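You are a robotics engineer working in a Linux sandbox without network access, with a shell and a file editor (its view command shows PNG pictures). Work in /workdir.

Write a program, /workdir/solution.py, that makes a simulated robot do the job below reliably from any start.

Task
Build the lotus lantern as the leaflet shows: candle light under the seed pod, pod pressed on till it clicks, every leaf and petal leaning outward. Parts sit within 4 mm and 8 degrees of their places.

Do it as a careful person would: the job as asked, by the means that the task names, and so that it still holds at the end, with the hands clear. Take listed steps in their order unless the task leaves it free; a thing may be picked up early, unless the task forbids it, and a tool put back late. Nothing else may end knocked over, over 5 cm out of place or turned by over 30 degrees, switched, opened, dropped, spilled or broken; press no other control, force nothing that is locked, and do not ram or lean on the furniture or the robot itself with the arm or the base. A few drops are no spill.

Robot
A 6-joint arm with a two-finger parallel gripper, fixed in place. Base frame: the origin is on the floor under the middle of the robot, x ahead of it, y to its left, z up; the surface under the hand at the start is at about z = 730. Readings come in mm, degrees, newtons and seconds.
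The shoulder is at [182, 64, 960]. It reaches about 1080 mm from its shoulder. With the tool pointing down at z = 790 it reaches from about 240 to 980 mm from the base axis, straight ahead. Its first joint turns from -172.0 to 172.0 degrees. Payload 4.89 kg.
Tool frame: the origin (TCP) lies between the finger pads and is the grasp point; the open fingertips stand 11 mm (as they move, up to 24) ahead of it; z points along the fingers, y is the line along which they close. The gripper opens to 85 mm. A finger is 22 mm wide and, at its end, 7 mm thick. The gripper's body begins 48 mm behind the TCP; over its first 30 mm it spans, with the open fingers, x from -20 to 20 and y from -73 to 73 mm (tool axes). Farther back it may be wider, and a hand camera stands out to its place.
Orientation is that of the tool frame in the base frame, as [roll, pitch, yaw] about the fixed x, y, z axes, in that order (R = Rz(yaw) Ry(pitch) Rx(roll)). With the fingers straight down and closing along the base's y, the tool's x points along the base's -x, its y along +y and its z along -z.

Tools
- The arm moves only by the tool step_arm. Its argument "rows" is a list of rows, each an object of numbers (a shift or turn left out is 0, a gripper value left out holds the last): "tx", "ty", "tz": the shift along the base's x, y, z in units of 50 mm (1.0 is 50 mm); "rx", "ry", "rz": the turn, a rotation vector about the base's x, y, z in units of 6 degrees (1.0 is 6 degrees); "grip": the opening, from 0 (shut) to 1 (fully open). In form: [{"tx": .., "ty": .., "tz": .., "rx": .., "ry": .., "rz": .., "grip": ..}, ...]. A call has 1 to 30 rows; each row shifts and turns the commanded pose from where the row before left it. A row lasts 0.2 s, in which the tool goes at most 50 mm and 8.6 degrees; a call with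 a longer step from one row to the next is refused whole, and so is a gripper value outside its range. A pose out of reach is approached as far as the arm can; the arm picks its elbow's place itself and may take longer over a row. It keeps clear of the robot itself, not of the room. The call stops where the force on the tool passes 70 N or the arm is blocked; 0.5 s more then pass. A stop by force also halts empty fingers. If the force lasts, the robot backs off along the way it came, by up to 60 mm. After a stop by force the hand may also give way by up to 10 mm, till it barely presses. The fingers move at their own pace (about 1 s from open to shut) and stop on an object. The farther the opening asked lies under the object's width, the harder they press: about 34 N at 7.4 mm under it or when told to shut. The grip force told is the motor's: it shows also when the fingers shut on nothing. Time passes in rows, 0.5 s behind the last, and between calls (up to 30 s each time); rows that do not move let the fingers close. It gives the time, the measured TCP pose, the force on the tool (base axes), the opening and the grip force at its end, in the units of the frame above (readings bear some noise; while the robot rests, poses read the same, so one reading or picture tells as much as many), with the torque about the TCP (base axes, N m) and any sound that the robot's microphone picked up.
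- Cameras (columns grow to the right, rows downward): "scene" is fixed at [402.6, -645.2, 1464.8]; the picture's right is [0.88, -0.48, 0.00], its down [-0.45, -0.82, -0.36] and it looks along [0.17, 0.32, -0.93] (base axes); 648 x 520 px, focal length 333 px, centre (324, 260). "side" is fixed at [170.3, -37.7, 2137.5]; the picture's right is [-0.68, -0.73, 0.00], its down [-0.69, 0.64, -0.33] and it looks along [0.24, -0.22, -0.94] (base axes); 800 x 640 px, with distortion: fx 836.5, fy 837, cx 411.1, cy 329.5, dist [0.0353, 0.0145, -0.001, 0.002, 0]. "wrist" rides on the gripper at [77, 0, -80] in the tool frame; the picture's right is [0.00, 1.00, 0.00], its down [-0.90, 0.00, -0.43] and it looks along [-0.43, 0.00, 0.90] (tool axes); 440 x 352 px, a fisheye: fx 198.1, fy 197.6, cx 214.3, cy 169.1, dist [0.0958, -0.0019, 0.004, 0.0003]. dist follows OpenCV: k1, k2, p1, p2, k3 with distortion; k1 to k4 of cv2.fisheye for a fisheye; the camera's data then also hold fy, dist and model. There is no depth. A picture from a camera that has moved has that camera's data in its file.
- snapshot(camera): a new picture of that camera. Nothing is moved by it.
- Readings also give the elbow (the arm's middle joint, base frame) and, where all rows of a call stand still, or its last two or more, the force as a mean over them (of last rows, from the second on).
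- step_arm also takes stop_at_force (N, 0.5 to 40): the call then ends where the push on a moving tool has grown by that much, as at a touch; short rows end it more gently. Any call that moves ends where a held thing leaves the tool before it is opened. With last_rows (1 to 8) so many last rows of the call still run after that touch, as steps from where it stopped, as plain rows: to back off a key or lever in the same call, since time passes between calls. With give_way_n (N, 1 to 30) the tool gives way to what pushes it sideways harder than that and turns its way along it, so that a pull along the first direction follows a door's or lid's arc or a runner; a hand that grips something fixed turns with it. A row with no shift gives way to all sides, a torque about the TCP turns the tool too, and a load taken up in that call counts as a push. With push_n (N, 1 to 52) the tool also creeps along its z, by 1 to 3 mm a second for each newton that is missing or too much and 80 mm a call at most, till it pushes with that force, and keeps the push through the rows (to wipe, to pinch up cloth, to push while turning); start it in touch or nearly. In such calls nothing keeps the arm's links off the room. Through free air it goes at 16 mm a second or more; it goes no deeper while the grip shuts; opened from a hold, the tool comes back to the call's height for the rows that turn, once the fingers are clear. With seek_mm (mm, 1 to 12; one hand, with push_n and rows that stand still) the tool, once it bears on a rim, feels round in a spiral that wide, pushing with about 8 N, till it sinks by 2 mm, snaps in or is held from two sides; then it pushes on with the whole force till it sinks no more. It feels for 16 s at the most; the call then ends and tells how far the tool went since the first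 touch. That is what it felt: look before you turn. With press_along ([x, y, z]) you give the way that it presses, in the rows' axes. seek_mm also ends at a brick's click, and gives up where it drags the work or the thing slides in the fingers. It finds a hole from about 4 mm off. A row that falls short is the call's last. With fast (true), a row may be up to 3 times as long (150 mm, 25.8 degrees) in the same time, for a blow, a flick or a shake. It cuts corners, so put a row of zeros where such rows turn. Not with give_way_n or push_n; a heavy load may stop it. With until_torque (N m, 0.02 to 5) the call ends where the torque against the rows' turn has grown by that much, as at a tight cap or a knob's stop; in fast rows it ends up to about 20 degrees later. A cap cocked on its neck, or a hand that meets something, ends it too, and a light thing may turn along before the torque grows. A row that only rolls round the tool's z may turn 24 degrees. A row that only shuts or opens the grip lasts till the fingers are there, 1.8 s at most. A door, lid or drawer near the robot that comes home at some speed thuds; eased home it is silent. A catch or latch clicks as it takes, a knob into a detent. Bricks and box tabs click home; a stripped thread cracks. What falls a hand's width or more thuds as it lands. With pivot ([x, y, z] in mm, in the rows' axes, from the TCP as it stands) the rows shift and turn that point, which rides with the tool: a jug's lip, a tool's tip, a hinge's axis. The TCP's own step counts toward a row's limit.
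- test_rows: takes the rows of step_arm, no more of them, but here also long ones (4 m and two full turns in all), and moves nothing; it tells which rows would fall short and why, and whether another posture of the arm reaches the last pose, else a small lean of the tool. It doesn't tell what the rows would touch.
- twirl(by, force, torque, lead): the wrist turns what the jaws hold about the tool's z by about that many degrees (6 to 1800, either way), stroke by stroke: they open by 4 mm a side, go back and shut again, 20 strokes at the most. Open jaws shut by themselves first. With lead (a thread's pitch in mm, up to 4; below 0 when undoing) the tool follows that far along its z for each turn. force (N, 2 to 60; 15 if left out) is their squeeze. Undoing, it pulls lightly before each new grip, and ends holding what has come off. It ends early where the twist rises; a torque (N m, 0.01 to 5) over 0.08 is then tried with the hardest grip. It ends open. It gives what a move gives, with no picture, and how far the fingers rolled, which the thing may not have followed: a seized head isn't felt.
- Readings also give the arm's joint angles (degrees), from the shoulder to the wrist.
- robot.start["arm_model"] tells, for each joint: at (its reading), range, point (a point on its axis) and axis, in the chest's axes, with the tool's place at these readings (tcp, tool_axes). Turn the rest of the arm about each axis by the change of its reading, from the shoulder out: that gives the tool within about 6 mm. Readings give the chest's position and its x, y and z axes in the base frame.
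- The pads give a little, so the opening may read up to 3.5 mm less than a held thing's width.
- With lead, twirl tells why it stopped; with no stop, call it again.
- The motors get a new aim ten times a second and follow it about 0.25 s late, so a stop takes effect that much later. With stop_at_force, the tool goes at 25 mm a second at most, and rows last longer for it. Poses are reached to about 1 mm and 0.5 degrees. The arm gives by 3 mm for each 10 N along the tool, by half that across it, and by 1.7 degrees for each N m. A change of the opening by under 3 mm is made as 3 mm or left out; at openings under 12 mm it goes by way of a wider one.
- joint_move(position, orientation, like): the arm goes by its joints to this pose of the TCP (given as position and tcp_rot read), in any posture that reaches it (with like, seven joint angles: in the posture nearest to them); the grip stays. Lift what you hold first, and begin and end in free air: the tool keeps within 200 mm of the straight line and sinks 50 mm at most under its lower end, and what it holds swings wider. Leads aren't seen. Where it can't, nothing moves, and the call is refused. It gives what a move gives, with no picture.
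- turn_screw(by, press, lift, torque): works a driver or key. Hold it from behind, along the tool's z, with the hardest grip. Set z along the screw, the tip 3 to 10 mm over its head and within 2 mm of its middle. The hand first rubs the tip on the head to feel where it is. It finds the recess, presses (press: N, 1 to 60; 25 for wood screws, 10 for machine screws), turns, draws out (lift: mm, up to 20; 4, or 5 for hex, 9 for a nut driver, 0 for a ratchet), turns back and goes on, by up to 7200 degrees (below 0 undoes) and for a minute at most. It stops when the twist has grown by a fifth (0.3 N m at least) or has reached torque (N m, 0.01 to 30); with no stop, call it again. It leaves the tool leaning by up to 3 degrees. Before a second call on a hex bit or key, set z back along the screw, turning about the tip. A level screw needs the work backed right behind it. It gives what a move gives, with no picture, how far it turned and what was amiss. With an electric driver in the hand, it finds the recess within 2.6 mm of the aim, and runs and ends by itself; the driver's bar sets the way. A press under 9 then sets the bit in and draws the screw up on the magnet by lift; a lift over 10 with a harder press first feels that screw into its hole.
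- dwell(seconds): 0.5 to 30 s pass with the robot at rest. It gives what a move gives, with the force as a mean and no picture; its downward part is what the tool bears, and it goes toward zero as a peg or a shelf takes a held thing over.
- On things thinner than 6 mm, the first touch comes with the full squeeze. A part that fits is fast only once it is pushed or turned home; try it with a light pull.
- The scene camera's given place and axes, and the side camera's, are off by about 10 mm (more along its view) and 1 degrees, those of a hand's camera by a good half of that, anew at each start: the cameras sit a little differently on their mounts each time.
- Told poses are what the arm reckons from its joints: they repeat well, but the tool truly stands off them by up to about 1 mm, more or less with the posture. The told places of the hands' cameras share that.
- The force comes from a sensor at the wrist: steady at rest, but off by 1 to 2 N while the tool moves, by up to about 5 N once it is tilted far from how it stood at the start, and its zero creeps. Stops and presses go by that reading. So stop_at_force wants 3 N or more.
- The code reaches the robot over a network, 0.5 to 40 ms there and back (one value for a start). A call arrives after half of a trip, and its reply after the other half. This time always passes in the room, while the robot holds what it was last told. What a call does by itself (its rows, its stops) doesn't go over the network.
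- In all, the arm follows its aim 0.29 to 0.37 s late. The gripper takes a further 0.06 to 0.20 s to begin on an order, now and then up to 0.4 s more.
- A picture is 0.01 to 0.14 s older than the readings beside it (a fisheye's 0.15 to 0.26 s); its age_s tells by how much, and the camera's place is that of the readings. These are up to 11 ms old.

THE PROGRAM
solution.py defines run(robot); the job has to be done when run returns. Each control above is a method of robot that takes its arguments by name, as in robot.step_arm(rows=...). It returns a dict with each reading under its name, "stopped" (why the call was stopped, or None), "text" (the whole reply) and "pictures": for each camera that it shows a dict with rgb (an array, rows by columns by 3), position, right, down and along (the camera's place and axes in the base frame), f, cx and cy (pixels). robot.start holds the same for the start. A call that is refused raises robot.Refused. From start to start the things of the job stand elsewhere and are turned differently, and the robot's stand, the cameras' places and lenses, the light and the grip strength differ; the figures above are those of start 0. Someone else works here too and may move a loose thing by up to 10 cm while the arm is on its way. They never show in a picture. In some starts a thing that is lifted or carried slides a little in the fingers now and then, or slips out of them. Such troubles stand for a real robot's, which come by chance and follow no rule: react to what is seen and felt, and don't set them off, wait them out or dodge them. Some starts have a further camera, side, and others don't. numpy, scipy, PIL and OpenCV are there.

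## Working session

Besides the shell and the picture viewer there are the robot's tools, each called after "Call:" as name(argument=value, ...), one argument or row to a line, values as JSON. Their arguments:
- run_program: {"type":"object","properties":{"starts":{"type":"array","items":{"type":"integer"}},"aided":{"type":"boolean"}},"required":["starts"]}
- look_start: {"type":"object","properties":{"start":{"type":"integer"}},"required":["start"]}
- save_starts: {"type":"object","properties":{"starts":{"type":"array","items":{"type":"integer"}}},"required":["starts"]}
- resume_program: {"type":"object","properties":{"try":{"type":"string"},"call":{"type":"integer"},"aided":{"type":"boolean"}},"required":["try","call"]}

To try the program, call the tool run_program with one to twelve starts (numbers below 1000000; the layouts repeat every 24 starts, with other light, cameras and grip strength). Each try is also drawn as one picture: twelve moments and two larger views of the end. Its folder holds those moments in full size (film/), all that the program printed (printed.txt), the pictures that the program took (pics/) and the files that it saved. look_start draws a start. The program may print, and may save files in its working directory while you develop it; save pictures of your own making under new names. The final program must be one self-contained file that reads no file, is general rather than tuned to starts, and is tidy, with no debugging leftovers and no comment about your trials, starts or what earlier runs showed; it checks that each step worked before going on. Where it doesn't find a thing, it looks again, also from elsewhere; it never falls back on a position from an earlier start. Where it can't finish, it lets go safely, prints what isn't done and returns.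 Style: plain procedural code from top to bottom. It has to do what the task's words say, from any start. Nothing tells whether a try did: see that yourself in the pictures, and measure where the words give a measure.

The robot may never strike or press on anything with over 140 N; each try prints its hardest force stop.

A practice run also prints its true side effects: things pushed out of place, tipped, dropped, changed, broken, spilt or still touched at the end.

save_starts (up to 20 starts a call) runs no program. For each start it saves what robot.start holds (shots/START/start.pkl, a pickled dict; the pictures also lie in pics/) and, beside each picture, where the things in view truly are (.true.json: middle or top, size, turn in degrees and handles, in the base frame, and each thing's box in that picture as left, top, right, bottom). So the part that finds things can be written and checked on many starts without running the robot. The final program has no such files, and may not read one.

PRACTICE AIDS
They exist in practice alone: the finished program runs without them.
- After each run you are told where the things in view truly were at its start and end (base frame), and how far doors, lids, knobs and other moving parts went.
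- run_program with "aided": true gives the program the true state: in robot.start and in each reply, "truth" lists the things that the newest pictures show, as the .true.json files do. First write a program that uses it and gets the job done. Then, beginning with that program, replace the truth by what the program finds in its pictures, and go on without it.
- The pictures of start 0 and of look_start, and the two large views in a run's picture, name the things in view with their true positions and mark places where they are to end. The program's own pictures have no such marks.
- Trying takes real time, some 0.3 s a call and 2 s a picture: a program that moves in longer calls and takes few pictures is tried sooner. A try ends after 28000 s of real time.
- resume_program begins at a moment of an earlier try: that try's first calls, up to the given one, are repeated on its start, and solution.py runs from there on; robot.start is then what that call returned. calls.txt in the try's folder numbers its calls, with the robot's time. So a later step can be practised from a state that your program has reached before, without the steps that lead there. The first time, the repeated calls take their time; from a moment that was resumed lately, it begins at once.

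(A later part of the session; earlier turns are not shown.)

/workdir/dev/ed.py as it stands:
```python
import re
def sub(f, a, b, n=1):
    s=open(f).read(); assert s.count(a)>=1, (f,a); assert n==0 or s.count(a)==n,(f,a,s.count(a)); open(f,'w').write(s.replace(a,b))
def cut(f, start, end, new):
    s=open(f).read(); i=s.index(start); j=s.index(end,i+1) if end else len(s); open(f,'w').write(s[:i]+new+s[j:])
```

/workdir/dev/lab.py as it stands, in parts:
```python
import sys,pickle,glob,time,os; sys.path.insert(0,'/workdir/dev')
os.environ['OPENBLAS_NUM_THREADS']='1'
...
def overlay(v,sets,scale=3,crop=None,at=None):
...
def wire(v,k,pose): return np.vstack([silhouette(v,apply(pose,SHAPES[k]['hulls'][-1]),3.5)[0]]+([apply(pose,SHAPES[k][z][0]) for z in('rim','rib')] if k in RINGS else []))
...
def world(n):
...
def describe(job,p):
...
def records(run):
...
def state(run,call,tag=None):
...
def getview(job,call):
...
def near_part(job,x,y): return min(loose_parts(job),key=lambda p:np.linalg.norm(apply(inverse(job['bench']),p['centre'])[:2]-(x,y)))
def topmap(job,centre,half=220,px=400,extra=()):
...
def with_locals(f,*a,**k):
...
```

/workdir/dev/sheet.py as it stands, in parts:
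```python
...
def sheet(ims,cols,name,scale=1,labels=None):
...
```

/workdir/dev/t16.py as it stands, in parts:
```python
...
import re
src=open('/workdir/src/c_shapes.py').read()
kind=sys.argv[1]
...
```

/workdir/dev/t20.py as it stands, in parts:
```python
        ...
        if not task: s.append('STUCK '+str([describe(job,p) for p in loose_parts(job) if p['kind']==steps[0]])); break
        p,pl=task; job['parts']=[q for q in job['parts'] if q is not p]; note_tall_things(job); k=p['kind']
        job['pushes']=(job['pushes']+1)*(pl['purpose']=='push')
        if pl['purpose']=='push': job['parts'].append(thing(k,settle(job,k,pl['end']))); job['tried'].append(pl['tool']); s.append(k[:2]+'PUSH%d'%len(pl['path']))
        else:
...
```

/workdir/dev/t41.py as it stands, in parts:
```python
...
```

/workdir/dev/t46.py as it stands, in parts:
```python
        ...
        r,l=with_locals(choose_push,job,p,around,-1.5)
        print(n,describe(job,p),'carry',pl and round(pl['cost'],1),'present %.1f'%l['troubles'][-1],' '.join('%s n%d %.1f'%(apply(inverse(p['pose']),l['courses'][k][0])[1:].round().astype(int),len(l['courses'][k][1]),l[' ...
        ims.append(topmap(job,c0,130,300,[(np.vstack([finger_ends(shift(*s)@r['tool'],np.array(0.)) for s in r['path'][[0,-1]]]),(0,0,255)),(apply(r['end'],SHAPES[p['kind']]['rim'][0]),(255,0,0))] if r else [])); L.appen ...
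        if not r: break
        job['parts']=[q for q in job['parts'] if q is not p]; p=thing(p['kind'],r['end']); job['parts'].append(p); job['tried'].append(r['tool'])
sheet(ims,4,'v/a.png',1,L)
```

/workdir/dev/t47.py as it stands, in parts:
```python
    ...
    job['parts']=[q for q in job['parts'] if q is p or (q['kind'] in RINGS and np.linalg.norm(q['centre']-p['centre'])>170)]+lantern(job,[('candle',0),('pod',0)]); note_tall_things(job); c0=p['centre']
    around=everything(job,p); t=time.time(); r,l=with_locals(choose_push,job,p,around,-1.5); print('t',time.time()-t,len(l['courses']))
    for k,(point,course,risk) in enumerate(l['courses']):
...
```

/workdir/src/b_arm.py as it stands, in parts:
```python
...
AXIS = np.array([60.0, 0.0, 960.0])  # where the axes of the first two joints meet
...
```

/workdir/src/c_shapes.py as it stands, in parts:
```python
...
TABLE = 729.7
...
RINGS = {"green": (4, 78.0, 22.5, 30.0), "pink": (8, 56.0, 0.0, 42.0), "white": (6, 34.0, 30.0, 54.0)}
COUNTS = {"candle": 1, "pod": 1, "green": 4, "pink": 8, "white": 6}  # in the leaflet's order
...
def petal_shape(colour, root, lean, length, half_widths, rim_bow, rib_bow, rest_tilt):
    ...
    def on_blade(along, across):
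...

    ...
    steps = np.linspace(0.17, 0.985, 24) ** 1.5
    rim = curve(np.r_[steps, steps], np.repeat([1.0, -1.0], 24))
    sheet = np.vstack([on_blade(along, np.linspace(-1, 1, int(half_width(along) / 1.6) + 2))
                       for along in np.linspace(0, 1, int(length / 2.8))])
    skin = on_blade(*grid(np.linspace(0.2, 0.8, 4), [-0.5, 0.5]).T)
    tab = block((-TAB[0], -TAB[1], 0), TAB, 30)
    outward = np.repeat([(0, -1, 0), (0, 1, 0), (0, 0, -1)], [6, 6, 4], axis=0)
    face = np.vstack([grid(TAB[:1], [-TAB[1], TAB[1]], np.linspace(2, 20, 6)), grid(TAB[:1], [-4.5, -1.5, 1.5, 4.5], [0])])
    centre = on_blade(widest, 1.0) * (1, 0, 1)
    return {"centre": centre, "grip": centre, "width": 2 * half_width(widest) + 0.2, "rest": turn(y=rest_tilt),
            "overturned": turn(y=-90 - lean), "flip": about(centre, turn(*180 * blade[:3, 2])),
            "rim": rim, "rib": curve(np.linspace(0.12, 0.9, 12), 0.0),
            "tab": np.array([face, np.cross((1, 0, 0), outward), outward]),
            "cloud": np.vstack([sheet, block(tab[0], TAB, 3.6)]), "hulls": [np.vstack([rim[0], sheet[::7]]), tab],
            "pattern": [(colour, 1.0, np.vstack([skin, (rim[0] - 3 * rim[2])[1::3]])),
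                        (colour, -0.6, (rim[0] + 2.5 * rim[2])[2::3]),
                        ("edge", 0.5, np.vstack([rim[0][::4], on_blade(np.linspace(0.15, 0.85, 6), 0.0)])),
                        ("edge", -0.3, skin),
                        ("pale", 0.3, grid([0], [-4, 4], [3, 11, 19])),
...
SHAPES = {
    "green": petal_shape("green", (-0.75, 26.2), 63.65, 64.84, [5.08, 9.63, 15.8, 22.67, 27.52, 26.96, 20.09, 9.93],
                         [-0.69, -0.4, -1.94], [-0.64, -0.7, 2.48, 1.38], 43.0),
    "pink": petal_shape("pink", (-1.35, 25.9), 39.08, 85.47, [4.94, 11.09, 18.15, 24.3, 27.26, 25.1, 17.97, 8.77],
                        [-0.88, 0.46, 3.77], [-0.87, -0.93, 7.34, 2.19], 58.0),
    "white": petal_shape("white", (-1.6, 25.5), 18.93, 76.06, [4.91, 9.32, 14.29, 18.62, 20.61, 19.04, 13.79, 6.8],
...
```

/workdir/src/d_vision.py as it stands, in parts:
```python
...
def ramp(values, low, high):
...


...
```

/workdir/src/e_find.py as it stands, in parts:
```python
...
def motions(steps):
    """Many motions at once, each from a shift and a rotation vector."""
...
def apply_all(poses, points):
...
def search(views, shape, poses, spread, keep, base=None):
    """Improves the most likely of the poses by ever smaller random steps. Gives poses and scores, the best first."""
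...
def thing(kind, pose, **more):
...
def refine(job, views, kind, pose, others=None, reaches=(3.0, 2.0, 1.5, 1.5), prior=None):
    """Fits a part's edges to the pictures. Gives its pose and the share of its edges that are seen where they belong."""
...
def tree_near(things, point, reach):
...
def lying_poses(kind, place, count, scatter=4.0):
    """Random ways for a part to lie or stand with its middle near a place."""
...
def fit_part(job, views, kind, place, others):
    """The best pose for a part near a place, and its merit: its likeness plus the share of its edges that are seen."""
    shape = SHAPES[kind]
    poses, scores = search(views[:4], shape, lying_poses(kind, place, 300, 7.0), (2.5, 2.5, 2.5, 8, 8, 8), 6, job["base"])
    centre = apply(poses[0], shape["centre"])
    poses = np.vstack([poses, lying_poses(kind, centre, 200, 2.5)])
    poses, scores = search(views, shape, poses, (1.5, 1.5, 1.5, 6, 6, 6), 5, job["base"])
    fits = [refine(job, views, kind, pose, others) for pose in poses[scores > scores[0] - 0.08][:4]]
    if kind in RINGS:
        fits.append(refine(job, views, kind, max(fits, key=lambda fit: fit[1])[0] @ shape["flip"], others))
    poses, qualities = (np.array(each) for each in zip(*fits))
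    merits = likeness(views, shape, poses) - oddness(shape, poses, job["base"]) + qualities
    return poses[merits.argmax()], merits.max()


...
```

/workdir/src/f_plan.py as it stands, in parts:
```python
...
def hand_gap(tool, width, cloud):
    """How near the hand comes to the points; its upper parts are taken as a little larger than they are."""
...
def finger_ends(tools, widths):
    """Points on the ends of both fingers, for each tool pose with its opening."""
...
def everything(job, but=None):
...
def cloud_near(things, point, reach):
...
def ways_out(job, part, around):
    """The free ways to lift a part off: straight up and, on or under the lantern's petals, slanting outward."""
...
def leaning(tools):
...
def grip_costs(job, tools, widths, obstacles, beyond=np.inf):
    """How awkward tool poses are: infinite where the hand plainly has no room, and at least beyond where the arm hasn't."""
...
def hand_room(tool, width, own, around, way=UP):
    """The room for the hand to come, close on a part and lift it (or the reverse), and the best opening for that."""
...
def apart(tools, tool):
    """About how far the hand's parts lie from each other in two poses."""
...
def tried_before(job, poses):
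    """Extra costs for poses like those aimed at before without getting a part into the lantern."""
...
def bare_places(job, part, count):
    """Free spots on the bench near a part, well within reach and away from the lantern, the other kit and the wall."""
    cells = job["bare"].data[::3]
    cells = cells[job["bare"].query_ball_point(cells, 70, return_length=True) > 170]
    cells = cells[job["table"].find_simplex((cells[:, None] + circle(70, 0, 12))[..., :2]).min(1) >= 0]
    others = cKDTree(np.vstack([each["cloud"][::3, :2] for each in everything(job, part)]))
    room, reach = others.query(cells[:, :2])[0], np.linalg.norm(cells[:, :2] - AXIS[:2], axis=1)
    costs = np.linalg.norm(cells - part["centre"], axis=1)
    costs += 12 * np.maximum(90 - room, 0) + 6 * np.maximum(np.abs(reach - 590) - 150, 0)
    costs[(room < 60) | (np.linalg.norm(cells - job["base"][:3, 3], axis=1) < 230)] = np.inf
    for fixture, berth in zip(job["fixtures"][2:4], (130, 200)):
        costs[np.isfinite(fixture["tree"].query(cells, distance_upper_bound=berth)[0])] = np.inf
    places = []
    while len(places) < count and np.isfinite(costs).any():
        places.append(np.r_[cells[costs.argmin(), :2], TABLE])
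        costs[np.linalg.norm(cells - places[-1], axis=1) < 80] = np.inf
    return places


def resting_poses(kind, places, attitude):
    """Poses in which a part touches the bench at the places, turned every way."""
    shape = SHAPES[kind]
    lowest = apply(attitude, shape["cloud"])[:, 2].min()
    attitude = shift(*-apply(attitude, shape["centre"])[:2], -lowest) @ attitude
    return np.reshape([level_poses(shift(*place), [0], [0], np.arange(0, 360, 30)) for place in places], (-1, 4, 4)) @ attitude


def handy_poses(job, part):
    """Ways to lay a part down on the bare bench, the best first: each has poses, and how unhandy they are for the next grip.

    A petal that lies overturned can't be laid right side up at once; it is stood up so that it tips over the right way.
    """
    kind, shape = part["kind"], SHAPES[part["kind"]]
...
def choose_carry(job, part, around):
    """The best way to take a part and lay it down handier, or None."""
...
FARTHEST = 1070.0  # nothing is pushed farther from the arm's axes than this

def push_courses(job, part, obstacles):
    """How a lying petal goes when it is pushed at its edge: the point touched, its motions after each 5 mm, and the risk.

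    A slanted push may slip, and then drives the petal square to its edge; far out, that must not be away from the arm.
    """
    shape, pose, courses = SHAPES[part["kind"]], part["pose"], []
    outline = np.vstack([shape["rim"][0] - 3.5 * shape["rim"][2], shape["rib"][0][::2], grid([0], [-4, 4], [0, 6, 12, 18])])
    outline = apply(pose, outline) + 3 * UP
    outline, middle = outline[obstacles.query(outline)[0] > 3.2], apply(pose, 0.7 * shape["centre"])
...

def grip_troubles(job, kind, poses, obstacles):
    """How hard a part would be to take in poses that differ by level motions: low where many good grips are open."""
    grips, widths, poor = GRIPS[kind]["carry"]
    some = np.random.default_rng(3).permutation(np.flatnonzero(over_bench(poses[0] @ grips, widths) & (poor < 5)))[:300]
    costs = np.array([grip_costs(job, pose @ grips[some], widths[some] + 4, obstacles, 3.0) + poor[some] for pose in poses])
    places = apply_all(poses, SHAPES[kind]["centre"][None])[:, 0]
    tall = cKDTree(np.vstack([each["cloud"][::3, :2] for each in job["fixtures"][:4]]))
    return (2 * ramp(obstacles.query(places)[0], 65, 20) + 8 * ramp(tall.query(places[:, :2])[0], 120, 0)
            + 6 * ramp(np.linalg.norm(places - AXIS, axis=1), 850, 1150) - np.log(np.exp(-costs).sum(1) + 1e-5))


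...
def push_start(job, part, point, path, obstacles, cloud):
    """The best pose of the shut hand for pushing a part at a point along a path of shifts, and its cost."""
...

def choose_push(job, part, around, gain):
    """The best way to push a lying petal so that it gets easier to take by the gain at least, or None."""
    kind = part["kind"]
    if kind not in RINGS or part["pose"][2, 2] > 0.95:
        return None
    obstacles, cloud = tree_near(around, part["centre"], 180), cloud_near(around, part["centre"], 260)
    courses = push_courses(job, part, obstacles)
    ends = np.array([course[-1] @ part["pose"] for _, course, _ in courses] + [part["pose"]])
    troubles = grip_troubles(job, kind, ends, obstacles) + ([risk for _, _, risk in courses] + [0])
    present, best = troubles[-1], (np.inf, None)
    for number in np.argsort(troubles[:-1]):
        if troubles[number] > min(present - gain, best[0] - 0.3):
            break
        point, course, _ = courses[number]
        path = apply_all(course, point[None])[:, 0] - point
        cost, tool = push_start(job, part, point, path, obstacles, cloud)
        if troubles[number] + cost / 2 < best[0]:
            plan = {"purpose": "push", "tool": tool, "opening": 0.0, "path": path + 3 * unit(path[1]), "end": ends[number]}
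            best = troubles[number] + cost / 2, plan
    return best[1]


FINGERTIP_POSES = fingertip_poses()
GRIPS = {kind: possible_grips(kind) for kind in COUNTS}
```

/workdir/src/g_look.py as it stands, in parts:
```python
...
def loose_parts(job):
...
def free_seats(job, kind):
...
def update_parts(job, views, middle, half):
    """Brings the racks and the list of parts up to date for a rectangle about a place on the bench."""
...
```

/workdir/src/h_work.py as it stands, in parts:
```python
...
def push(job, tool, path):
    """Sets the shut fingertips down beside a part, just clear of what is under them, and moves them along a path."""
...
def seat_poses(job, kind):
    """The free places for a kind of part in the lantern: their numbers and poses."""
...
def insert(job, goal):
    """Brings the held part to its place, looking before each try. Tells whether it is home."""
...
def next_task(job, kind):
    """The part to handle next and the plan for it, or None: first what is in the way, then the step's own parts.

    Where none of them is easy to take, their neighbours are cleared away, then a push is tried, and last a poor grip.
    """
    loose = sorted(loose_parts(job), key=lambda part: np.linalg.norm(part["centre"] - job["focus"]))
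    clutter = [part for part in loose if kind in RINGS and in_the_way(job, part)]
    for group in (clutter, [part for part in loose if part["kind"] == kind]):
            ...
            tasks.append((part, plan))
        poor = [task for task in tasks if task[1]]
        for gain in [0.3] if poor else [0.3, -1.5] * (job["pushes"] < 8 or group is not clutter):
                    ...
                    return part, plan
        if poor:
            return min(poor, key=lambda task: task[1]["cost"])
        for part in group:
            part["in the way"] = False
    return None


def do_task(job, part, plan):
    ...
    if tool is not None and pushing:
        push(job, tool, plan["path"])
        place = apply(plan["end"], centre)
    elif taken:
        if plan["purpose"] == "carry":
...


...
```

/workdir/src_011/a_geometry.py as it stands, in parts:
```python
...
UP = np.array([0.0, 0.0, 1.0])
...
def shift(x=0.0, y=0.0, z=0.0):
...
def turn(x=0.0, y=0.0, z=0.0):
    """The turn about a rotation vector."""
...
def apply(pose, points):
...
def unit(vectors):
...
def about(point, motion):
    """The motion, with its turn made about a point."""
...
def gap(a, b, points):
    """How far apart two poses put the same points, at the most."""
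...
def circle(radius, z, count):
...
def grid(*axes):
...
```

```bash
cd /workdir && cp -r src src_013 && cat > /tmp/p11.py <<'EOF'
import sys; sys.path.insert(0,'/workdir/dev')
from ed import *
B,E,F,G,H=['/workdir/src/%s.py'%n for n in ('b_arm','e_find','f_plan','g_look','h_work')]
cut(F,'def push_courses(job, part, obstacles):','def grip_troubles(','''def room_maps(cloud, corner, heights):
    """For each height, a map in mm from a corner: how far each spot is from what stands there, and below zero inside it."""
    maps = []
    for height in heights:
        free = np.ones((600, 600), np.uint8)
        free[tuple(np.round(cloud - corner)[np.abs(cloud[:, 2] - height - 9) < 7, :2].astype(int).T)] = 0
        free = cv2.morphologyEx(free, cv2.MORPH_OPEN, np.ones((9, 9)))
        maps.append(cv2.distanceTransform(free, cv2.DIST_L2, 5) - cv2.distanceTransform(1 - free, cv2.DIST_L2, 5))
    return np.array(maps)


def ways_to_push(part):
    """Points on a lying petal's edge, level ways to push there, and their risks.

    A slanted push may slip, and then drives the petal square to its edge; far out, that must not be away from the arm.
    """
    shape, pose, away = SHAPES[part["kind"]], part["pose"], part["centre"] - AXIS
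    points, _, outward = np.hstack([shape["rim"][:, 2::4], shape["tab"][:, [1, 4, 7, 10, 13]] * (-1, 1, 1)])
    points, outward = np.vstack([points, shape["rim"][0, -1] * (1, 0, 1)]), np.vstack([outward, shape["rib"][1, -1]])
    pushes = []
    for point, out in zip(np.maximum(apply(pose, points), (-np.inf, -np.inf, TABLE + 3)), outward):
        square = unit(-pose[:3, :3] @ out * (1, 1, 0))
        risk = 6 * ramp(np.linalg.norm(away), 1000, 1080) * max(square @ unit(away), 0)
        pushes += [(point, apply(turn(z=slant), square), risk + abs(slant) / 30)
                   for slant in (0, -20, 20) + (-40, 40) * bool(out[2] < -0.99)]
    return [np.array(each) for each in zip(*pushes)]


def push_courses(job, part, cloud):
    """How a lying petal goes when pushed, sliding along what it meets: the point touched, its motions by 5 mm, the risk."""
    shape, (points, ways, risks) = SHAPES[part["kind"]], ways_to_push(part)
    middle, outline = apply(part["pose"], 0.7 * shape["centre"]), apply(part["pose"], np.vstack([shape["rim"][0], shape["tab"][0]]))
    heights, levels = np.unique(3 * np.round(outline[:, 2] / 3), return_inverse=True)
    maps = room_maps(cloud, middle - 300, heights)

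    def room(frames):
        x, y, _ = np.moveaxis(np.round(apply_all(frames, outline - middle) - middle + 300).astype(int), -1, 0)
        return maps[levels, x, y]

    spins = np.cross(points - middle, ways) * UP / 28 ** 2
    steps = 5 * np.c_[ways, np.degrees(spins)] / np.linalg.norm(ways + np.cross(spins, points - middle), axis=1, keepdims=True)
    aside, twist = grid(np.arange(-4, 5), np.arange(-8, 9, 2)).T
    steps = [motions(step + np.c_[np.outer(aside, np.cross(UP, way)), np.outer(twist, UP)]) for step, way in zip(steps, ways)]
    frames, going, courses = [np.array([shift(*middle)] * len(ways))], True, []
    for count in range(1, 19):
        trials = frames[-1][:, None] @ np.array(steps)
        squeeze = np.maximum(np.minimum(room(shift(*middle)), 0) - room(trials), 0).max(-1)
        best = np.arange(len(ways)), (3 * squeeze + np.hypot(aside, twist / 2)).argmin(1)
        frames.append(trials[best])
        going &= (squeeze[best] < 2.2) & (frames[-1][:, 0, 0] > 0.4)
        going &= job["table"].find_simplex(apply_all(frames[-1], outline - middle)[..., :2]).min(1) >= 0
        going &= np.linalg.norm(frames[-1][:, :3, 3] - AXIS, axis=1) < max(np.linalg.norm(middle - AXIS) + 4, FARTHEST)
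        if count in (2, 4, 7, 12, 18):
            courses += [(points[k], np.array(frames)[:, k] @ shift(*-middle), risks[k] + count / 20) for k in np.flatnonzero(going)]
    return courses


''')
cut(F,'def choose_push(job, part, around, gain):','FINGERTIP_POSES = ','''def carry_cost(job, part, around):
    plan = choose_carry(job, part, around)
    return np.clip(plan["cost"] - 4, 0, 6) if plan else 7


def choose_push(job, part, around):
    """The best way to push a lying petal to where it is easier to take, or None. The plan tells by how much it is."""
    kind = part["kind"]
    if kind not in RINGS or part["pose"][2, 2] > 0.95:
        return None
    obstacles, cloud = tree_near(around, part["centre"], 210), cloud_near(around, part["centre"], 260)
    courses = push_courses(job, part, cloud)
    ends = np.array([course[-1] @ part["pose"] for _, course, _ in courses] + [part["pose"]])
    troubles = grip_troubles(job, kind, ends, obstacles) + ([risk for _, _, risk in courses] + [0])
    troubles[:-1] += (tried_before(job, ends) + 1.5 * ramp(apart(ends, part["pose"]), 50, 10))[:-1]
    present, best, looked = troubles[-1] + carry_cost(job, part, around), None, 0
    for number in np.argsort(troubles[:-1]):
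        if looked >= 25 or present - troubles[number] < (best["gain"] + 0.3 if best else -6):
            break
        point, course, _ = courses[number]
        path = apply_all(course, point[None])[:, 0] - point
        cost, tool = push_start(job, part, point, path, obstacles, cloud)
        if tool is not None:
            looked += 1
            gain = present - troubles[number] - cost / 2 - carry_cost(job, thing(kind, ends[number]), around)
            if not best or gain > best["gain"]:
                best = {"purpose": "push", "tool": tool, "opening": 0.0, "path": path + 3 * unit(path[1]),
                        "end": ends[number], "gain": gain}
    return best


''')
cut(H,'        poor = [task for task in tasks if task[1]]','        if poor:\n','''        poor, pushes = [task for task in tasks if task[1]], []
        for part, _ in tasks:
            plan = choose_push(job, part, everything(job, part))
            if plan and plan["gain"] > 0.3:
                return part, plan
            pushes += [(part, plan)] * bool(plan)
''')
sub(H,'''        for part in group:
            part["in the way"] = False
''','''        if pushes and (job["pushes"] < 8 or group is not clutter):
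            return max(pushes, key=lambda task: task[1]["gain"])
        for part in group:
            part["in the way"] = False
''')
sub(H,'''        push(job, tool, plan["path"])
''','''        push(job, tool, plan["path"])
        job["tried"].append(part["pose"])
''')
sub('/workdir/dev/t20.py',"job['tried'].append(pl['tool']); s.append(k[:2]+'PUSH","job['tried']+=[pl['tool'],p['pose']]; s.append(k[:2]+'PUSH")
sub('/workdir/dev/t46.py',"around,-1.5)","around)")
sub('/workdir/dev/t46.py',"job['tried'].append(r['tool'])","job['tried']+=[r['tool'],l['part']['pose']]")
sub('/workdir/dev/t46.py',"r and len(r['path']))","r and (len(r['path']),round(r['gain'],1)),'cpu',time.process_time())")
sub('/workdir/dev/t47.py',"around,-1.5)","around)")
EOF
python3 /tmp/p11.py && python3 dev/t46.py "[(6,48,-112),(16,-14,-137),(17,79,-226),(19,40,-120)]"
```

```text
6 white(34,-111,z7 r763 roll0) carry None present 13.3 [16 76] n19 0.6 [20 63] n13 0.9 [20 63] n19 1.8 [16 76] n13 2.0 [16 76] n13 2.0 [ 0 96] n19 2.2 [16 76] n19 2.2 [ 0 96] n8 2.3 -> (13, np.float64(10.8)) cpu 23.410923279
6 white(65,-106,z7 r787 roll0) carry 10.8 present 1.3 [20 51] n8 0.3 [20 51] n8 0.8 [16 76] n19 1.3 [16 76] n19 1.5 [20 63] n8 1.6 [20 51] n5 1.6 [20 51] n13 1.7 [20 63] n19 1.9 -> (19, np.float64(4.5)) cpu 30.729285166
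6 carry 1.1
16 white(-14,-135,z6 r776 roll-1) carry None present 1.7 [ 7 16] n13 0.4 [ 7 16] n13 0.7 [ 7 16] n8 0.8 [7 6] n13 0.8 [7 6] n19 1.1 [7 6] n13 1.2 [7 6] n8 1.5 [ 7 16] n8 1.5 -> (13, np.float64(6.2)) cpu 36.712862785
16 carry 3.9
17 white(79,-226,z12 r823 roll-25) carry None present 2.6 [ 7 16] n3 4.0 [18 41] n3 4.1 [7 6] n3 4.1 [20 51] n3 4.1 [14 33] n3 4.1 [20 63] n3 4.2 [7 6] n5 4.4 [ 7 16] n5 4.6 -> (8, np.float64(0.0)) cpu 52.722674189
17 carry 6.2
19 white(57,-87,z16 r838 roll33) carry 12.0 present 4.2 [-18  41] n8 4.0 [-7 16] n8 4.2 [-20  51] n13 4.2 [-20  63] n13 4.3 [-7  6] n8 4.4 [-20  51] n8 4.4 [-20  63] n19 4.5 [-16  76] n19 4.6 -> (8, np.float64(-1.0)) cpu 60.641513878
19 white(68,-89,z16 r848 roll33) carry 10.4 present 4.7 [-14  33] n13 5.1 [-6 92] n19 5.1 [7 6] n13 5.2 [-2  0] n13 5.3 [-18  41] n13 5.4 [7 6] n13 5.5 [ 7 16] n13 5.9 [-18  41] n13 5.9 -> (13, np.float64(4.5)) cpu 63.878198519
19 carry 4.5
```

View /workdir/v/a.png

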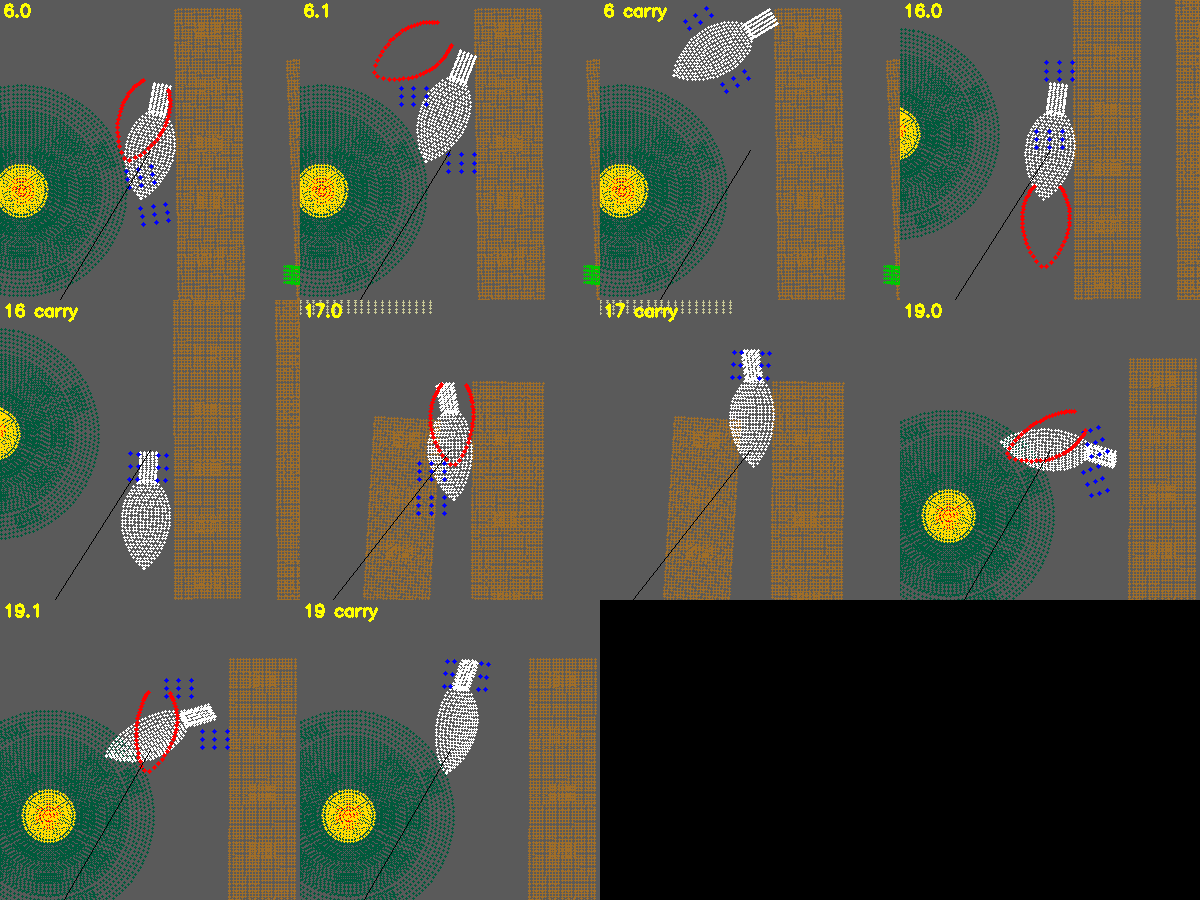

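```bash
cd /workdir && python3 - <<'EOF'
import sys; sys.path.insert(0,'/workdir/dev')
from ed import *
F='/workdir/src/f_plan.py'
sub(F,'''        frames.append(trials[best])
''','''        frames.append(trials[best])
        risks += 0.04 + 0.04 * np.hypot(aside, twist / 2)[best[1]]
''')
sub(F,'risks[k] + count / 20)','risks[k])')
EOF
(timeout 1500 python3 dev/t20.py "range(0,24,2)" > /tmp/a.txt 2>&1 & timeout 1500 python3 dev/t20.py "range(1,24,2)" > /tmp/b.txt 2>&1; wait; cat /tmp/a.txt /tmp/b.txt | sort -n | sed 's/ \.//g')
```

```text
0 t16 pi3 pi4 whPUSH8 wh5 wh2 wh4 wh2 wh5
1 t26 pi2 wh1 wh2 wh2 piPUSH8 pi3 wh1 pi2 pi2 pi5 wh3
2 t25 pi1 pi1 wh2 gr3 pi1 wh2 whPUSH19 pi2 pi5 pi5 wh1 wh2 wh2
3 t26 wh2 wh2 wh5 gr6 pi2 piPUSH13 gr1 wh2
4 t26 pi2 gr4 gr4 pi2 wh2 wh1 wh1 whPUSH19 wh2
5 t25 pi1 pi1 whPUSH13 gr1 gr1 wh2 grPUSH13 pi5 wh5 wh2 wh2 wh2
6 t30 pi4 pi1 wh2 wh2 wh1 whPUSH13 wh5 wh1
7 t30 pi1 pi1 wh5 wh3 gr2 wh2 pi2 piPUSH5 gr8 piPUSH13 pi1 pi2 pi1 pi1 wh2
8 t28 wh2 wh2 wh4 gr1 gr5 pi2 pi4 pi3 wh2 wh4
9 t28 wh2 wh2 gr4 wh4 piPUSH5 pi2 gr1 gr5 pi2 pi4 wh1 STUCK []
10 t25 wh3 wh3 gr4 gr5 wh2 pi4 piPUSH19 pi3 pi2 pi1 pi3 wh2 wh5
11 t26 pi1 wh4 pi1 wh3 wh2 gr2 pi3 pi2 pi3 wh2 wh2
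12 t40 pi3 pi1 wh2 wh2 wh2 wh2 whPUSH19 whPUSH13 wh4 piPUSH8 pi3 gr3 gr2 gr2 gr2 gr2 gr2 gr3 gr2 gr2 gr26 pi4 pi1 wh4
13 t23 pi2 wh2 wh2 pi6 gr4 wh5 piPUSH19 pi1 gr4 pi2 pi2 pi1 pi1 wh2
14 t22 pi3 pi4 wh2 wh5 pi1 gr4 pi38 wh3 wh2
15 t19 pi4 wh2 wh2 pi1 gr4 pi4 pi1 wh5 wh3 wh1 wh2
16 t94 wh2 gr4 whPUSH8 wh2 whPUSH13 whPUSH19 wh1 pi1 wh2 wh2 whPUSH19 wh2
17 t55 pi2 wh2 wh1 pi5 pi1 whPUSH3 whPUSH3 wh6 pi2 pi1 wh2 wh2 wh2
18 t23 wh3 wh2 wh2 gr2 gr6 whPUSH13 wh2 gr1 gr3 pi4 wh2
19 t52 pi5 wh2 wh2 wh2 grPUSH19 gr6 wh12 pi3 wh5
20 t44 pi2 wh2 gr1 pi1 pi3 pi6 pi1 piPUSH19 whPUSH8 whPUSH8 wh8 pi2 pi3 wh2 wh2 wh56
21 t32 pi6 wh1 wh5 wh3 wh3 gr6 piPUSH5 pi3 pi2 pi7 piPUSH19 wh4 wh2
22 t16 pi1 wh6 wh2 wh5 gr1 gr1 pi2 pi5 wh5
23 t15 pi2 pi1 wh6 gr6 gr3 pi4 pi1 wh2 wh4 wh1 wh6
```

```bash
cd /workdir && python3 - <<'EOF'
import sys; sys.path.insert(0,'/workdir/dev')
from ed import *
sub('/workdir/dev/t20.py',"        p,pl=task; job['parts']","        p,pl=task\n        if len(sys.argv)>2 and it>=int(sys.argv[2]): exec(open('dev/probe.py').read())\n        job['parts']")
EOF
cat > dev/probe.py <<'EOF'
if it<int(sys.argv[2])+4:
    N,G=seat_poses(job,p['kind']); r,l=with_locals(choose_grip,job,p,'fit',G,everything(job,p),UP)
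    print(it,describe(job,p),pl['purpose'],N,r and r['cost'],[np.isfinite(c).sum(1) for c in l.get('costs',[])],[len(o) for o in l.get('openings',[])], [describe(job,q) for q in loose_parts(job) if q.get('in the way')])
    if it==int(sys.argv[2])+3: sheet([topmap(job,job['base'][:3,3],450,700,[(G[:,:3,3],(255,0,0))])],1,'v/a.png',1,['']); sys.exit()
EOF
python3 dev/t20.py "[12]" 16
```

```text
16 green(95,-384,z15 r1016 roll0) carry [0, 1, 2] None [array([30]), array([0, 0, 0])] [0, 0] ['green(95,-384,z15 r1016 roll0)']
17 green(184,-367,z15 r1069 roll0) carry [0, 1, 2] None [] [] ['green(184,-367,z15 r1069 roll0)']
18 green(95,-384,z15 r1016 roll0) carry [0, 1, 2] None [array([22]), array([0, 0, 0])] [0, 0] ['green(95,-384,z15 r1016 roll0)']
19 green(95,-384,z15 r1016 roll0) carry [0, 1, 2] None [array([30]), array([0, 0, 0])] [0, 0] ['green(95,-384,z15 r1016 roll0)']
```

View /workdir/v/a.png

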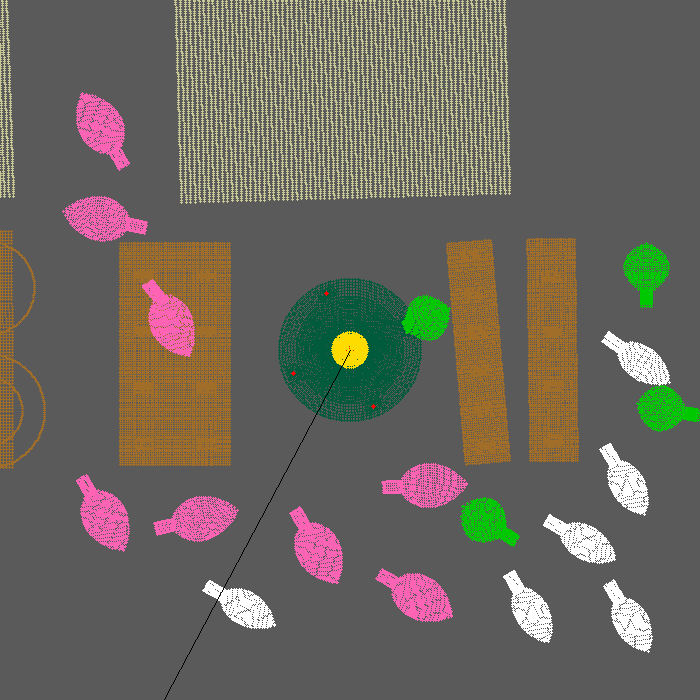

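```bash
cd /workdir && cat > dev/t48.py <<'EOF'
from lab import *
ims=[];L=[]
for name in ['w12','011_start252','011_start259','011_start243']:
    job=world(12) if name[0]=='w' else state(name,700)
    cells=job['bare'].data[::3]; c=cells[job["bare"].query_ball_point(cells, 70, return_length=True) > 170]; c=c[job["table"].find_simplex((c[:, None] + circle(70, 0, 12))[..., :2]).min(1) >= 0]
    ims.append(topmap(job,job['base'][:3,3],650,600,[(cells,(140,140,140)),(c,(0,0,255)),(AXIS+circle(440,0,90),(255,0,0)),(AXIS+circle(740,0,120),(255,0,0)),(AXIS+circle(900,0,150),(255,0,0))])); L.append(name)
sheet(ims,2,'v/a.png',1,L)
EOF
python3 dev/t48.py
```

```text
(no output)
```

View /workdir/v/a.png

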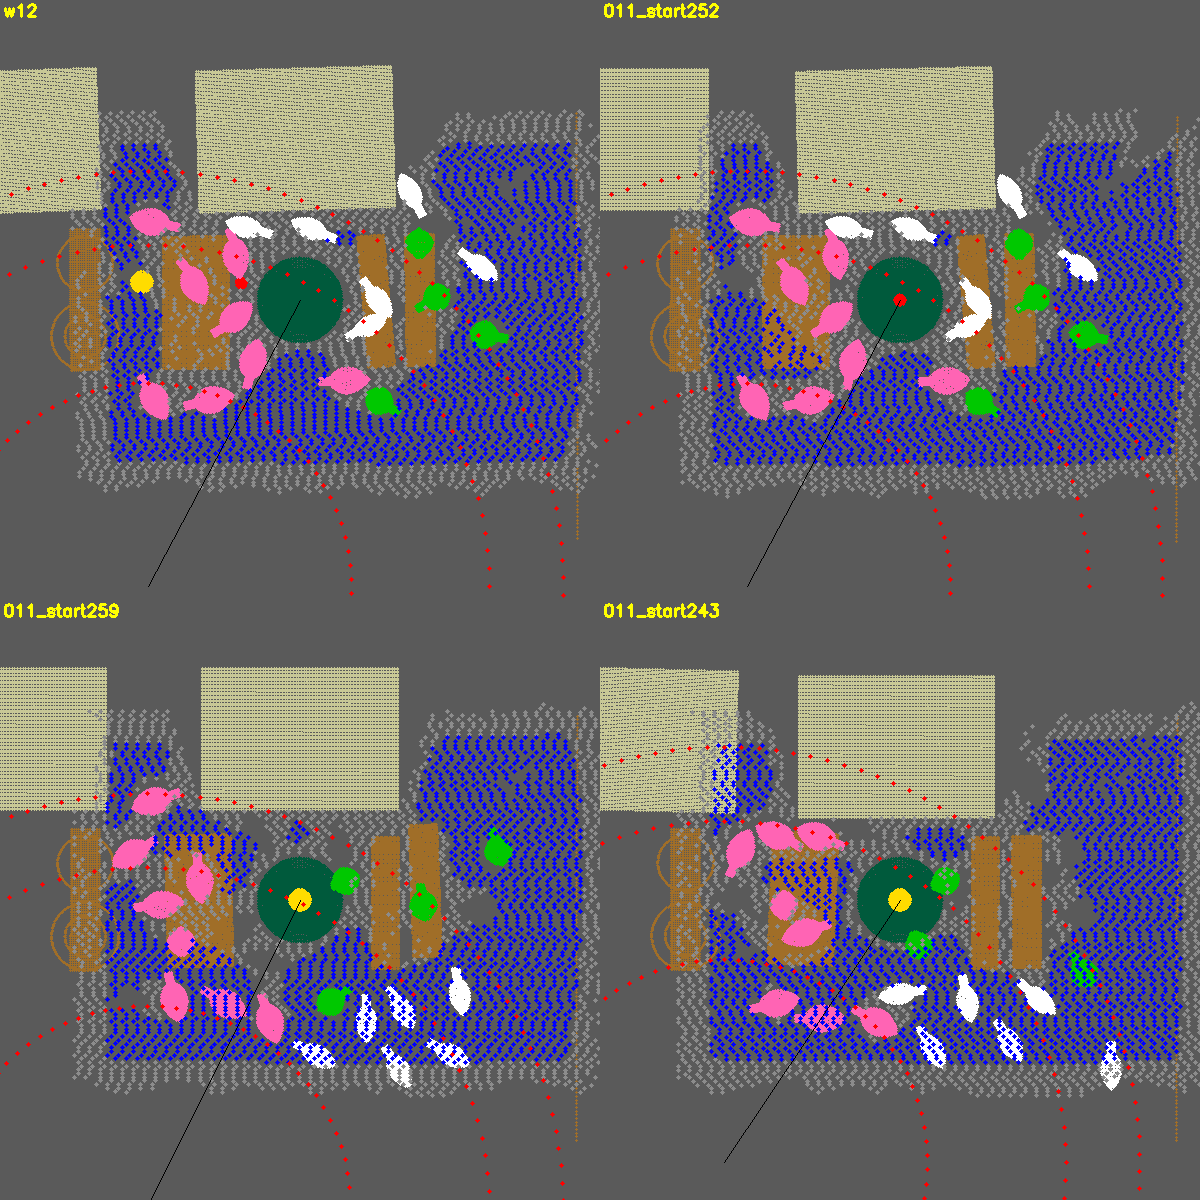

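```bash
cd /workdir && python3 - <<'EOF'
import sys; sys.path.insert(0,'/workdir/dev')
from ed import *
B,E,F,G,H=['/workdir/src/%s.py'%n for n in ('b_arm','e_find','f_plan','g_look','h_work')]
sub(F,'return_length=True) > 170]','return_length=True) > 150]')
sub(F,'circle(70, 0, 12))','circle(65, 0, 12))')
sub(F,'''    costs += 12 * np.maximum(90 - room, 0) + 6 * np.maximum(np.abs(reach - 590) - 150, 0)
''','''    costs += 12 * np.maximum(85 - room, 0) + np.interp(reach, [200, 320, 440, 740, 900, 1200], [3000, 600, 0, 0, 900, 9000])
''')
sub(F,'''    places = []
    while len(places) < count and np.isfinite(costs).any():
''','''    places, most = [], costs.min(initial=np.inf) + 700
    while len(places) < count and (costs < most).any():
''')
cut(E,'    shape = SHAPES[kind]\n    poses, scores = search(views[:4]','    poses, qualities = ','''    shape = SHAPES[kind]
    care = 1 + 2 * (np.linalg.norm(place[:2] - job["base"][:2, 3]) < 150 and any("seat" in part for part in job["parts"]))
    poses = lying_poses(kind, place, 300 * care, 7.0)
    poses, scores = search(views[:4], shape, poses, (2.5, 2.5, 2.5, 8, 8, 8), 6 * care, job["base"])
    poses = np.vstack([poses, lying_poses(kind, apply(poses[0], shape["centre"]), 200 * care, 2.5)])
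    poses, scores = search(views, shape, poses, (1.5, 1.5, 1.5, 6, 6, 6), 5 * care, job["base"])
    fits = [refine(job, views, kind, pose, others) for pose in poses[scores > scores[0] - 0.08][:4 * care]]
    if kind in RINGS:
        fits += [refine(job, views, kind, pose @ flip, others)
                 for pose, _ in sorted(fits, key=lambda fit: -fit[1])[:care] for flip in shape["flips"][:care]]
''')
C='/workdir/src/c_shapes.py'
sub(C,'"flip": about(centre, turn(*180 * blade[:3, 2])),','"flips": [about(middle, turn(*180 * blade[:3, axis])) for axis in (2, 0, 1)],')
sub(C,'    centre = on_blade(widest, 1.0) * (1, 0, 1)\n','    centre, middle = on_blade([widest, 0.47], 1.0) * (1, 0, 1)\n')
EOF
python3 dev/t20.py "[12]"; python3 dev/t41.py 011_start247 1121
```

```text
12 t29 . . pi3 pi1 wh2 wh2 wh2 wh2 piPUSH8 pi3 whPUSH19 whPUSH13 wh4 .6 gr3 . . . . . . . . pi4 . . . . . . . . wh4 .
white place [-38.48 -68.32  72.23] -> white(-35,-59,z77 r704 roll16) merit 1.25 lik 0.57 odd 0.11 [0.5  0.79 0.45 0.54 0.65 0.46 0.76 0.45 0.64 0.78 0.43 0.55]
19 20 0.46880626678466797 ['white(-204,-362,z6 r815 roll0)', 'white(-295,-261,z6 r684 roll2)', 'white(-400,-210,z7 r594 roll-1)', 'white(-35,-59,z77 r704 roll16)']
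```

View /workdir/v/a.png

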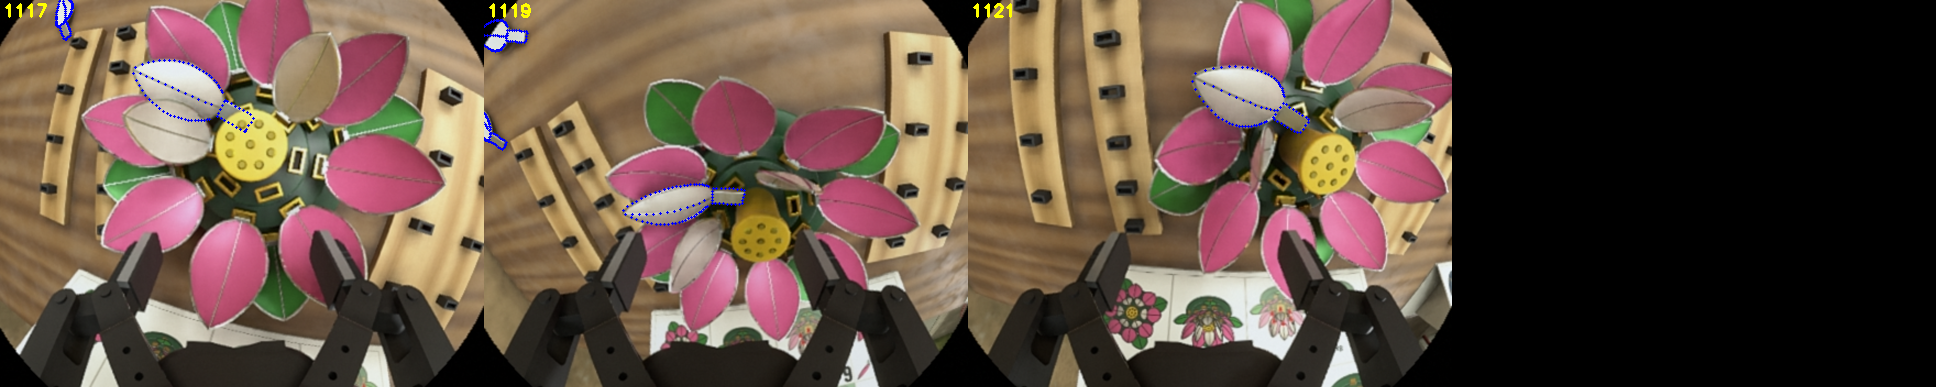

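```bash
cd /workdir && cat > dev/t49.py <<'EOF'
from lab import *
# plan after an update: t49.py run call
run,c=sys.argv[1],int(sys.argv[2]); R=records(run); u=[r for r in R if r['tag']=='update' and r['call']==c][-1]
job=state(run,c,'look'); V=[getview(job,k) for k in u['views']]; update_parts(job,V,u['middle'],u['half']); job['load']=None
t=time.time(); kind=[k for k in COUNTS if free_seats(job,k)][0]; r=next_task(job,kind); print(time.time()-t)
p,pl=r; print(describe(job,p),{k:v for k,v in pl.items() if np.size(v)<4},leaning(pl['tool']))
sheet([overlay(v,[(wire(v,p['kind'],p['pose']),(0,0,255)),(finger_ends(pl['tool'],np.array(pl['opening'])),(0,255,255))],2,(400,400)) for v in V[:4]],4,'v/a.png',1,u['views'][:4])
EOF
python3 dev/t49.py 011_start247 1121
cat > dev/t50.py <<'EOF'
from lab import *
# replay all updates of runs and tell where the result differs from the recorded one
for run in sys.argv[1:]:
    R=records(run); n=0; t=time.time(); out=[]
    for u in [r for r in R if r['tag']=='update'][:45]:
        job=state(run,u['call'],'look')
        if not job['fixtures'][2:]: j=state(run,u['call'],'update'); j['parts']=[]; job=j
        V=[getview(job,k) for k in u['views']]; update_parts(job,V,u['middle'],u['half']); n+=1
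        old=[thing(k,p) for k,p,s in u['parts']]; far=lambda A,B:[describe(job,p)+'%.1f'%p.get('merit',0) for p in A if not any(q['kind']==p['kind'] and gap(q['pose'],p['pose'],[(0,0,0),SHAPES[p['kind']]['centre']])<7 for q in B)]
        a,b=far(job['parts'],old),far(old,job['parts'])
        if a or b: out.append('%d: +%s -%s'%(u['call'],a,b))
    print(run,n,'t%d'%(time.time()-t),*out,sep='\n  ',flush=True)
EOF
(python3 dev/t50.py 011_start24{0,3,6,9} > /tmp/a.txt 2>&1 & python3 dev/t50.py 011_start25{2,6,9} 011_start26{0,1} > /tmp/b.txt 2>&1; wait; cat /tmp/a.txt /tmp/b.txt)
```

```text
283.2694351673126
white(-35,-59,z77 r704 roll16) {'purpose': 'push', 'opening': 0.0, 'gain': np.float64(2.6666455698995017)} 2.9999999999998015
011_start240
  5
  t9
011_start243
  45
  t28
011_start246
  45
  t27
011_start249
  45
  t26
011_start252
  23
  t48
  803: +['pod(-271,-80,z23 r544 roll-7)0.9'] -['pod(-273,-80,z24 r543 roll-3)0.0']
  827: +['pod(-274,-83,z25 r545 roll8)1.1'] -['pod(-273,-80,z24 r543 roll-3)0.0']
011_start256
  45
  t18
011_start259
  45
  t16
011_start260
  45
  t19
011_start261
  44
  t23
```

```bash
cd /workdir && cat > dev/t51.py <<'EOF'
from lab import *
import lab
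# why no carry: t51.py run call [replay]
run,c=sys.argv[1],int(sys.argv[2]); R=records(run); u=[r for r in R if r['tag']=='update' and r['call']==c][-1]
job=state(run,c,'look'); V=[getview(job,k) for k in u['views']]; update_parts(job,V,u['middle'],u['half']); job['load']=None
p=near_part(job,0,0); around=everything(job,p); print(describe(job,p),p['pose'][2,:3])
t=time.time(); W=list(ways_out(job,p,around)); print(W,time.time()-t)
H=handy_poses(job,p)
for way in W[:2]:
  for goals,_ in H:
    t=time.time(); r,l=with_locals(choose_grip,job,p,'carry',goals,around,way)
    print(r and (r['cost'],r['width']),np.isfinite(l['take_costs']).sum(),[np.isfinite(c).any(0).sum() for c in l.get('costs',[])],[len(o) for o in l.get('openings',[])],'%.2f'%(time.time()-t))
G,Wd,poor=GRIPS[p['kind']]['carry']; T=p['pose']@G; c=grip_costs(job,T,Wd,tree_near(around,p['centre'],160))+poor; cl=cloud_near(around,p['centre'],210); out=[]
for k in np.flatnonzero(np.isfinite(c)): out.append((hand_room(T[k],Wd[k],p['cloud'],cl)[0],hand_gap(T[k],Wd[k],cl),hand_gap(T[k],Wd[k]+3.5,cl),hand_gap(T[k],Wd[k]+3.5,p['cloud']),c[k],Wd[k],leaning(T[k]),k))
out=np.array(sorted(out,key=lambda o:-min(o[1:4]))); print(len(out)); print(out[:12])
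k=int(out[0,-1])
sheet([overlay(v,[(wire(v,p['kind'],p['pose']),(0,0,255)),(finger_ends(T[k],np.array(Wd[k])),(0,255,255))],2.5,(400,400)) for v in V[:4]],4,'v/a.png',1,u['views'][:4])
EOF
python3 dev/t51.py 011_start247 1121
```

```text
white(-35,-59,z77 r704 roll16) [0.95 0.29 0.14]
[array([-0.24, -0.44,  1.  ]), array([-0.47, -0.18,  1.  ]), array([-0.53, -0.96,  0.9 ])] 0.07770538330078125
None 73 [np.int64(73), np.int64(0)] [0, 0] 0.05
None 591 [np.int64(591), np.int64(327)] [82, 0] 0.62
None 0 [] [] 0.02
None 777 [np.int64(777), np.int64(653)] [195, 0] 1.06
None 0 [] [] 0.02
None 981 [np.int64(981), np.int64(847)] [285, 0] 1.44
None 0 [] [] 0.04
None 1974 [np.int64(1000), np.int64(252)] [42, 0] 0.72
None 73 [np.int64(73), np.int64(0)] [0, 0] 0.04
None 591 [np.int64(591), np.int64(327)] [82, 0] 0.63
None 0 [] [] 0.02
None 777 [np.int64(777), np.int64(653)] [195, 0] 1.09
None 0 [] [] 0.02
None 981 [np.int64(981), np.int64(847)] [285, 0] 1.41
None 0 [] [] 0.03
None 1974 [np.int64(1000), np.int64(252)] [42, 0] 0.71
2455
[[    0.57     0.57     0.57     1.72     8.53    41.44    23.06 21153.  ]
 [    0.57     0.57     0.57     1.72     8.93    41.44    23.06 21468.  ]
 [    0.35     0.35     0.57     1.72     4.42    41.44    23.06 21154.  ]
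 [    0.35     0.35     0.57     1.72     4.82    41.44    23.06 21469.  ]
 [    0.52     0.52     0.69     0.15     7.8     41.44    28.8  22195.  ]
 [    0.52     0.52     0.69     0.15     7.4     41.44    28.8  21880.  ]
 [    0.07     0.07     0.09     1.76     3.87    41.44    23.49  3895.  ]
 [    0.07     0.07     0.09     1.76     4.27    41.44    23.49  4030.  ]
 [    0.07     0.07     0.09     1.76     2.95    41.44    23.49  3896.  ]
 [    0.07     0.07     0.09     1.76     3.35    41.44    23.49  4031.  ]
 [    0.07     0.07    -0.02     1.76     2.33    41.44    23.49  3897.  ]
 [    0.07     0.07    -0.02     1.76     2.73    41.44    23.49  4032.  ]]
```

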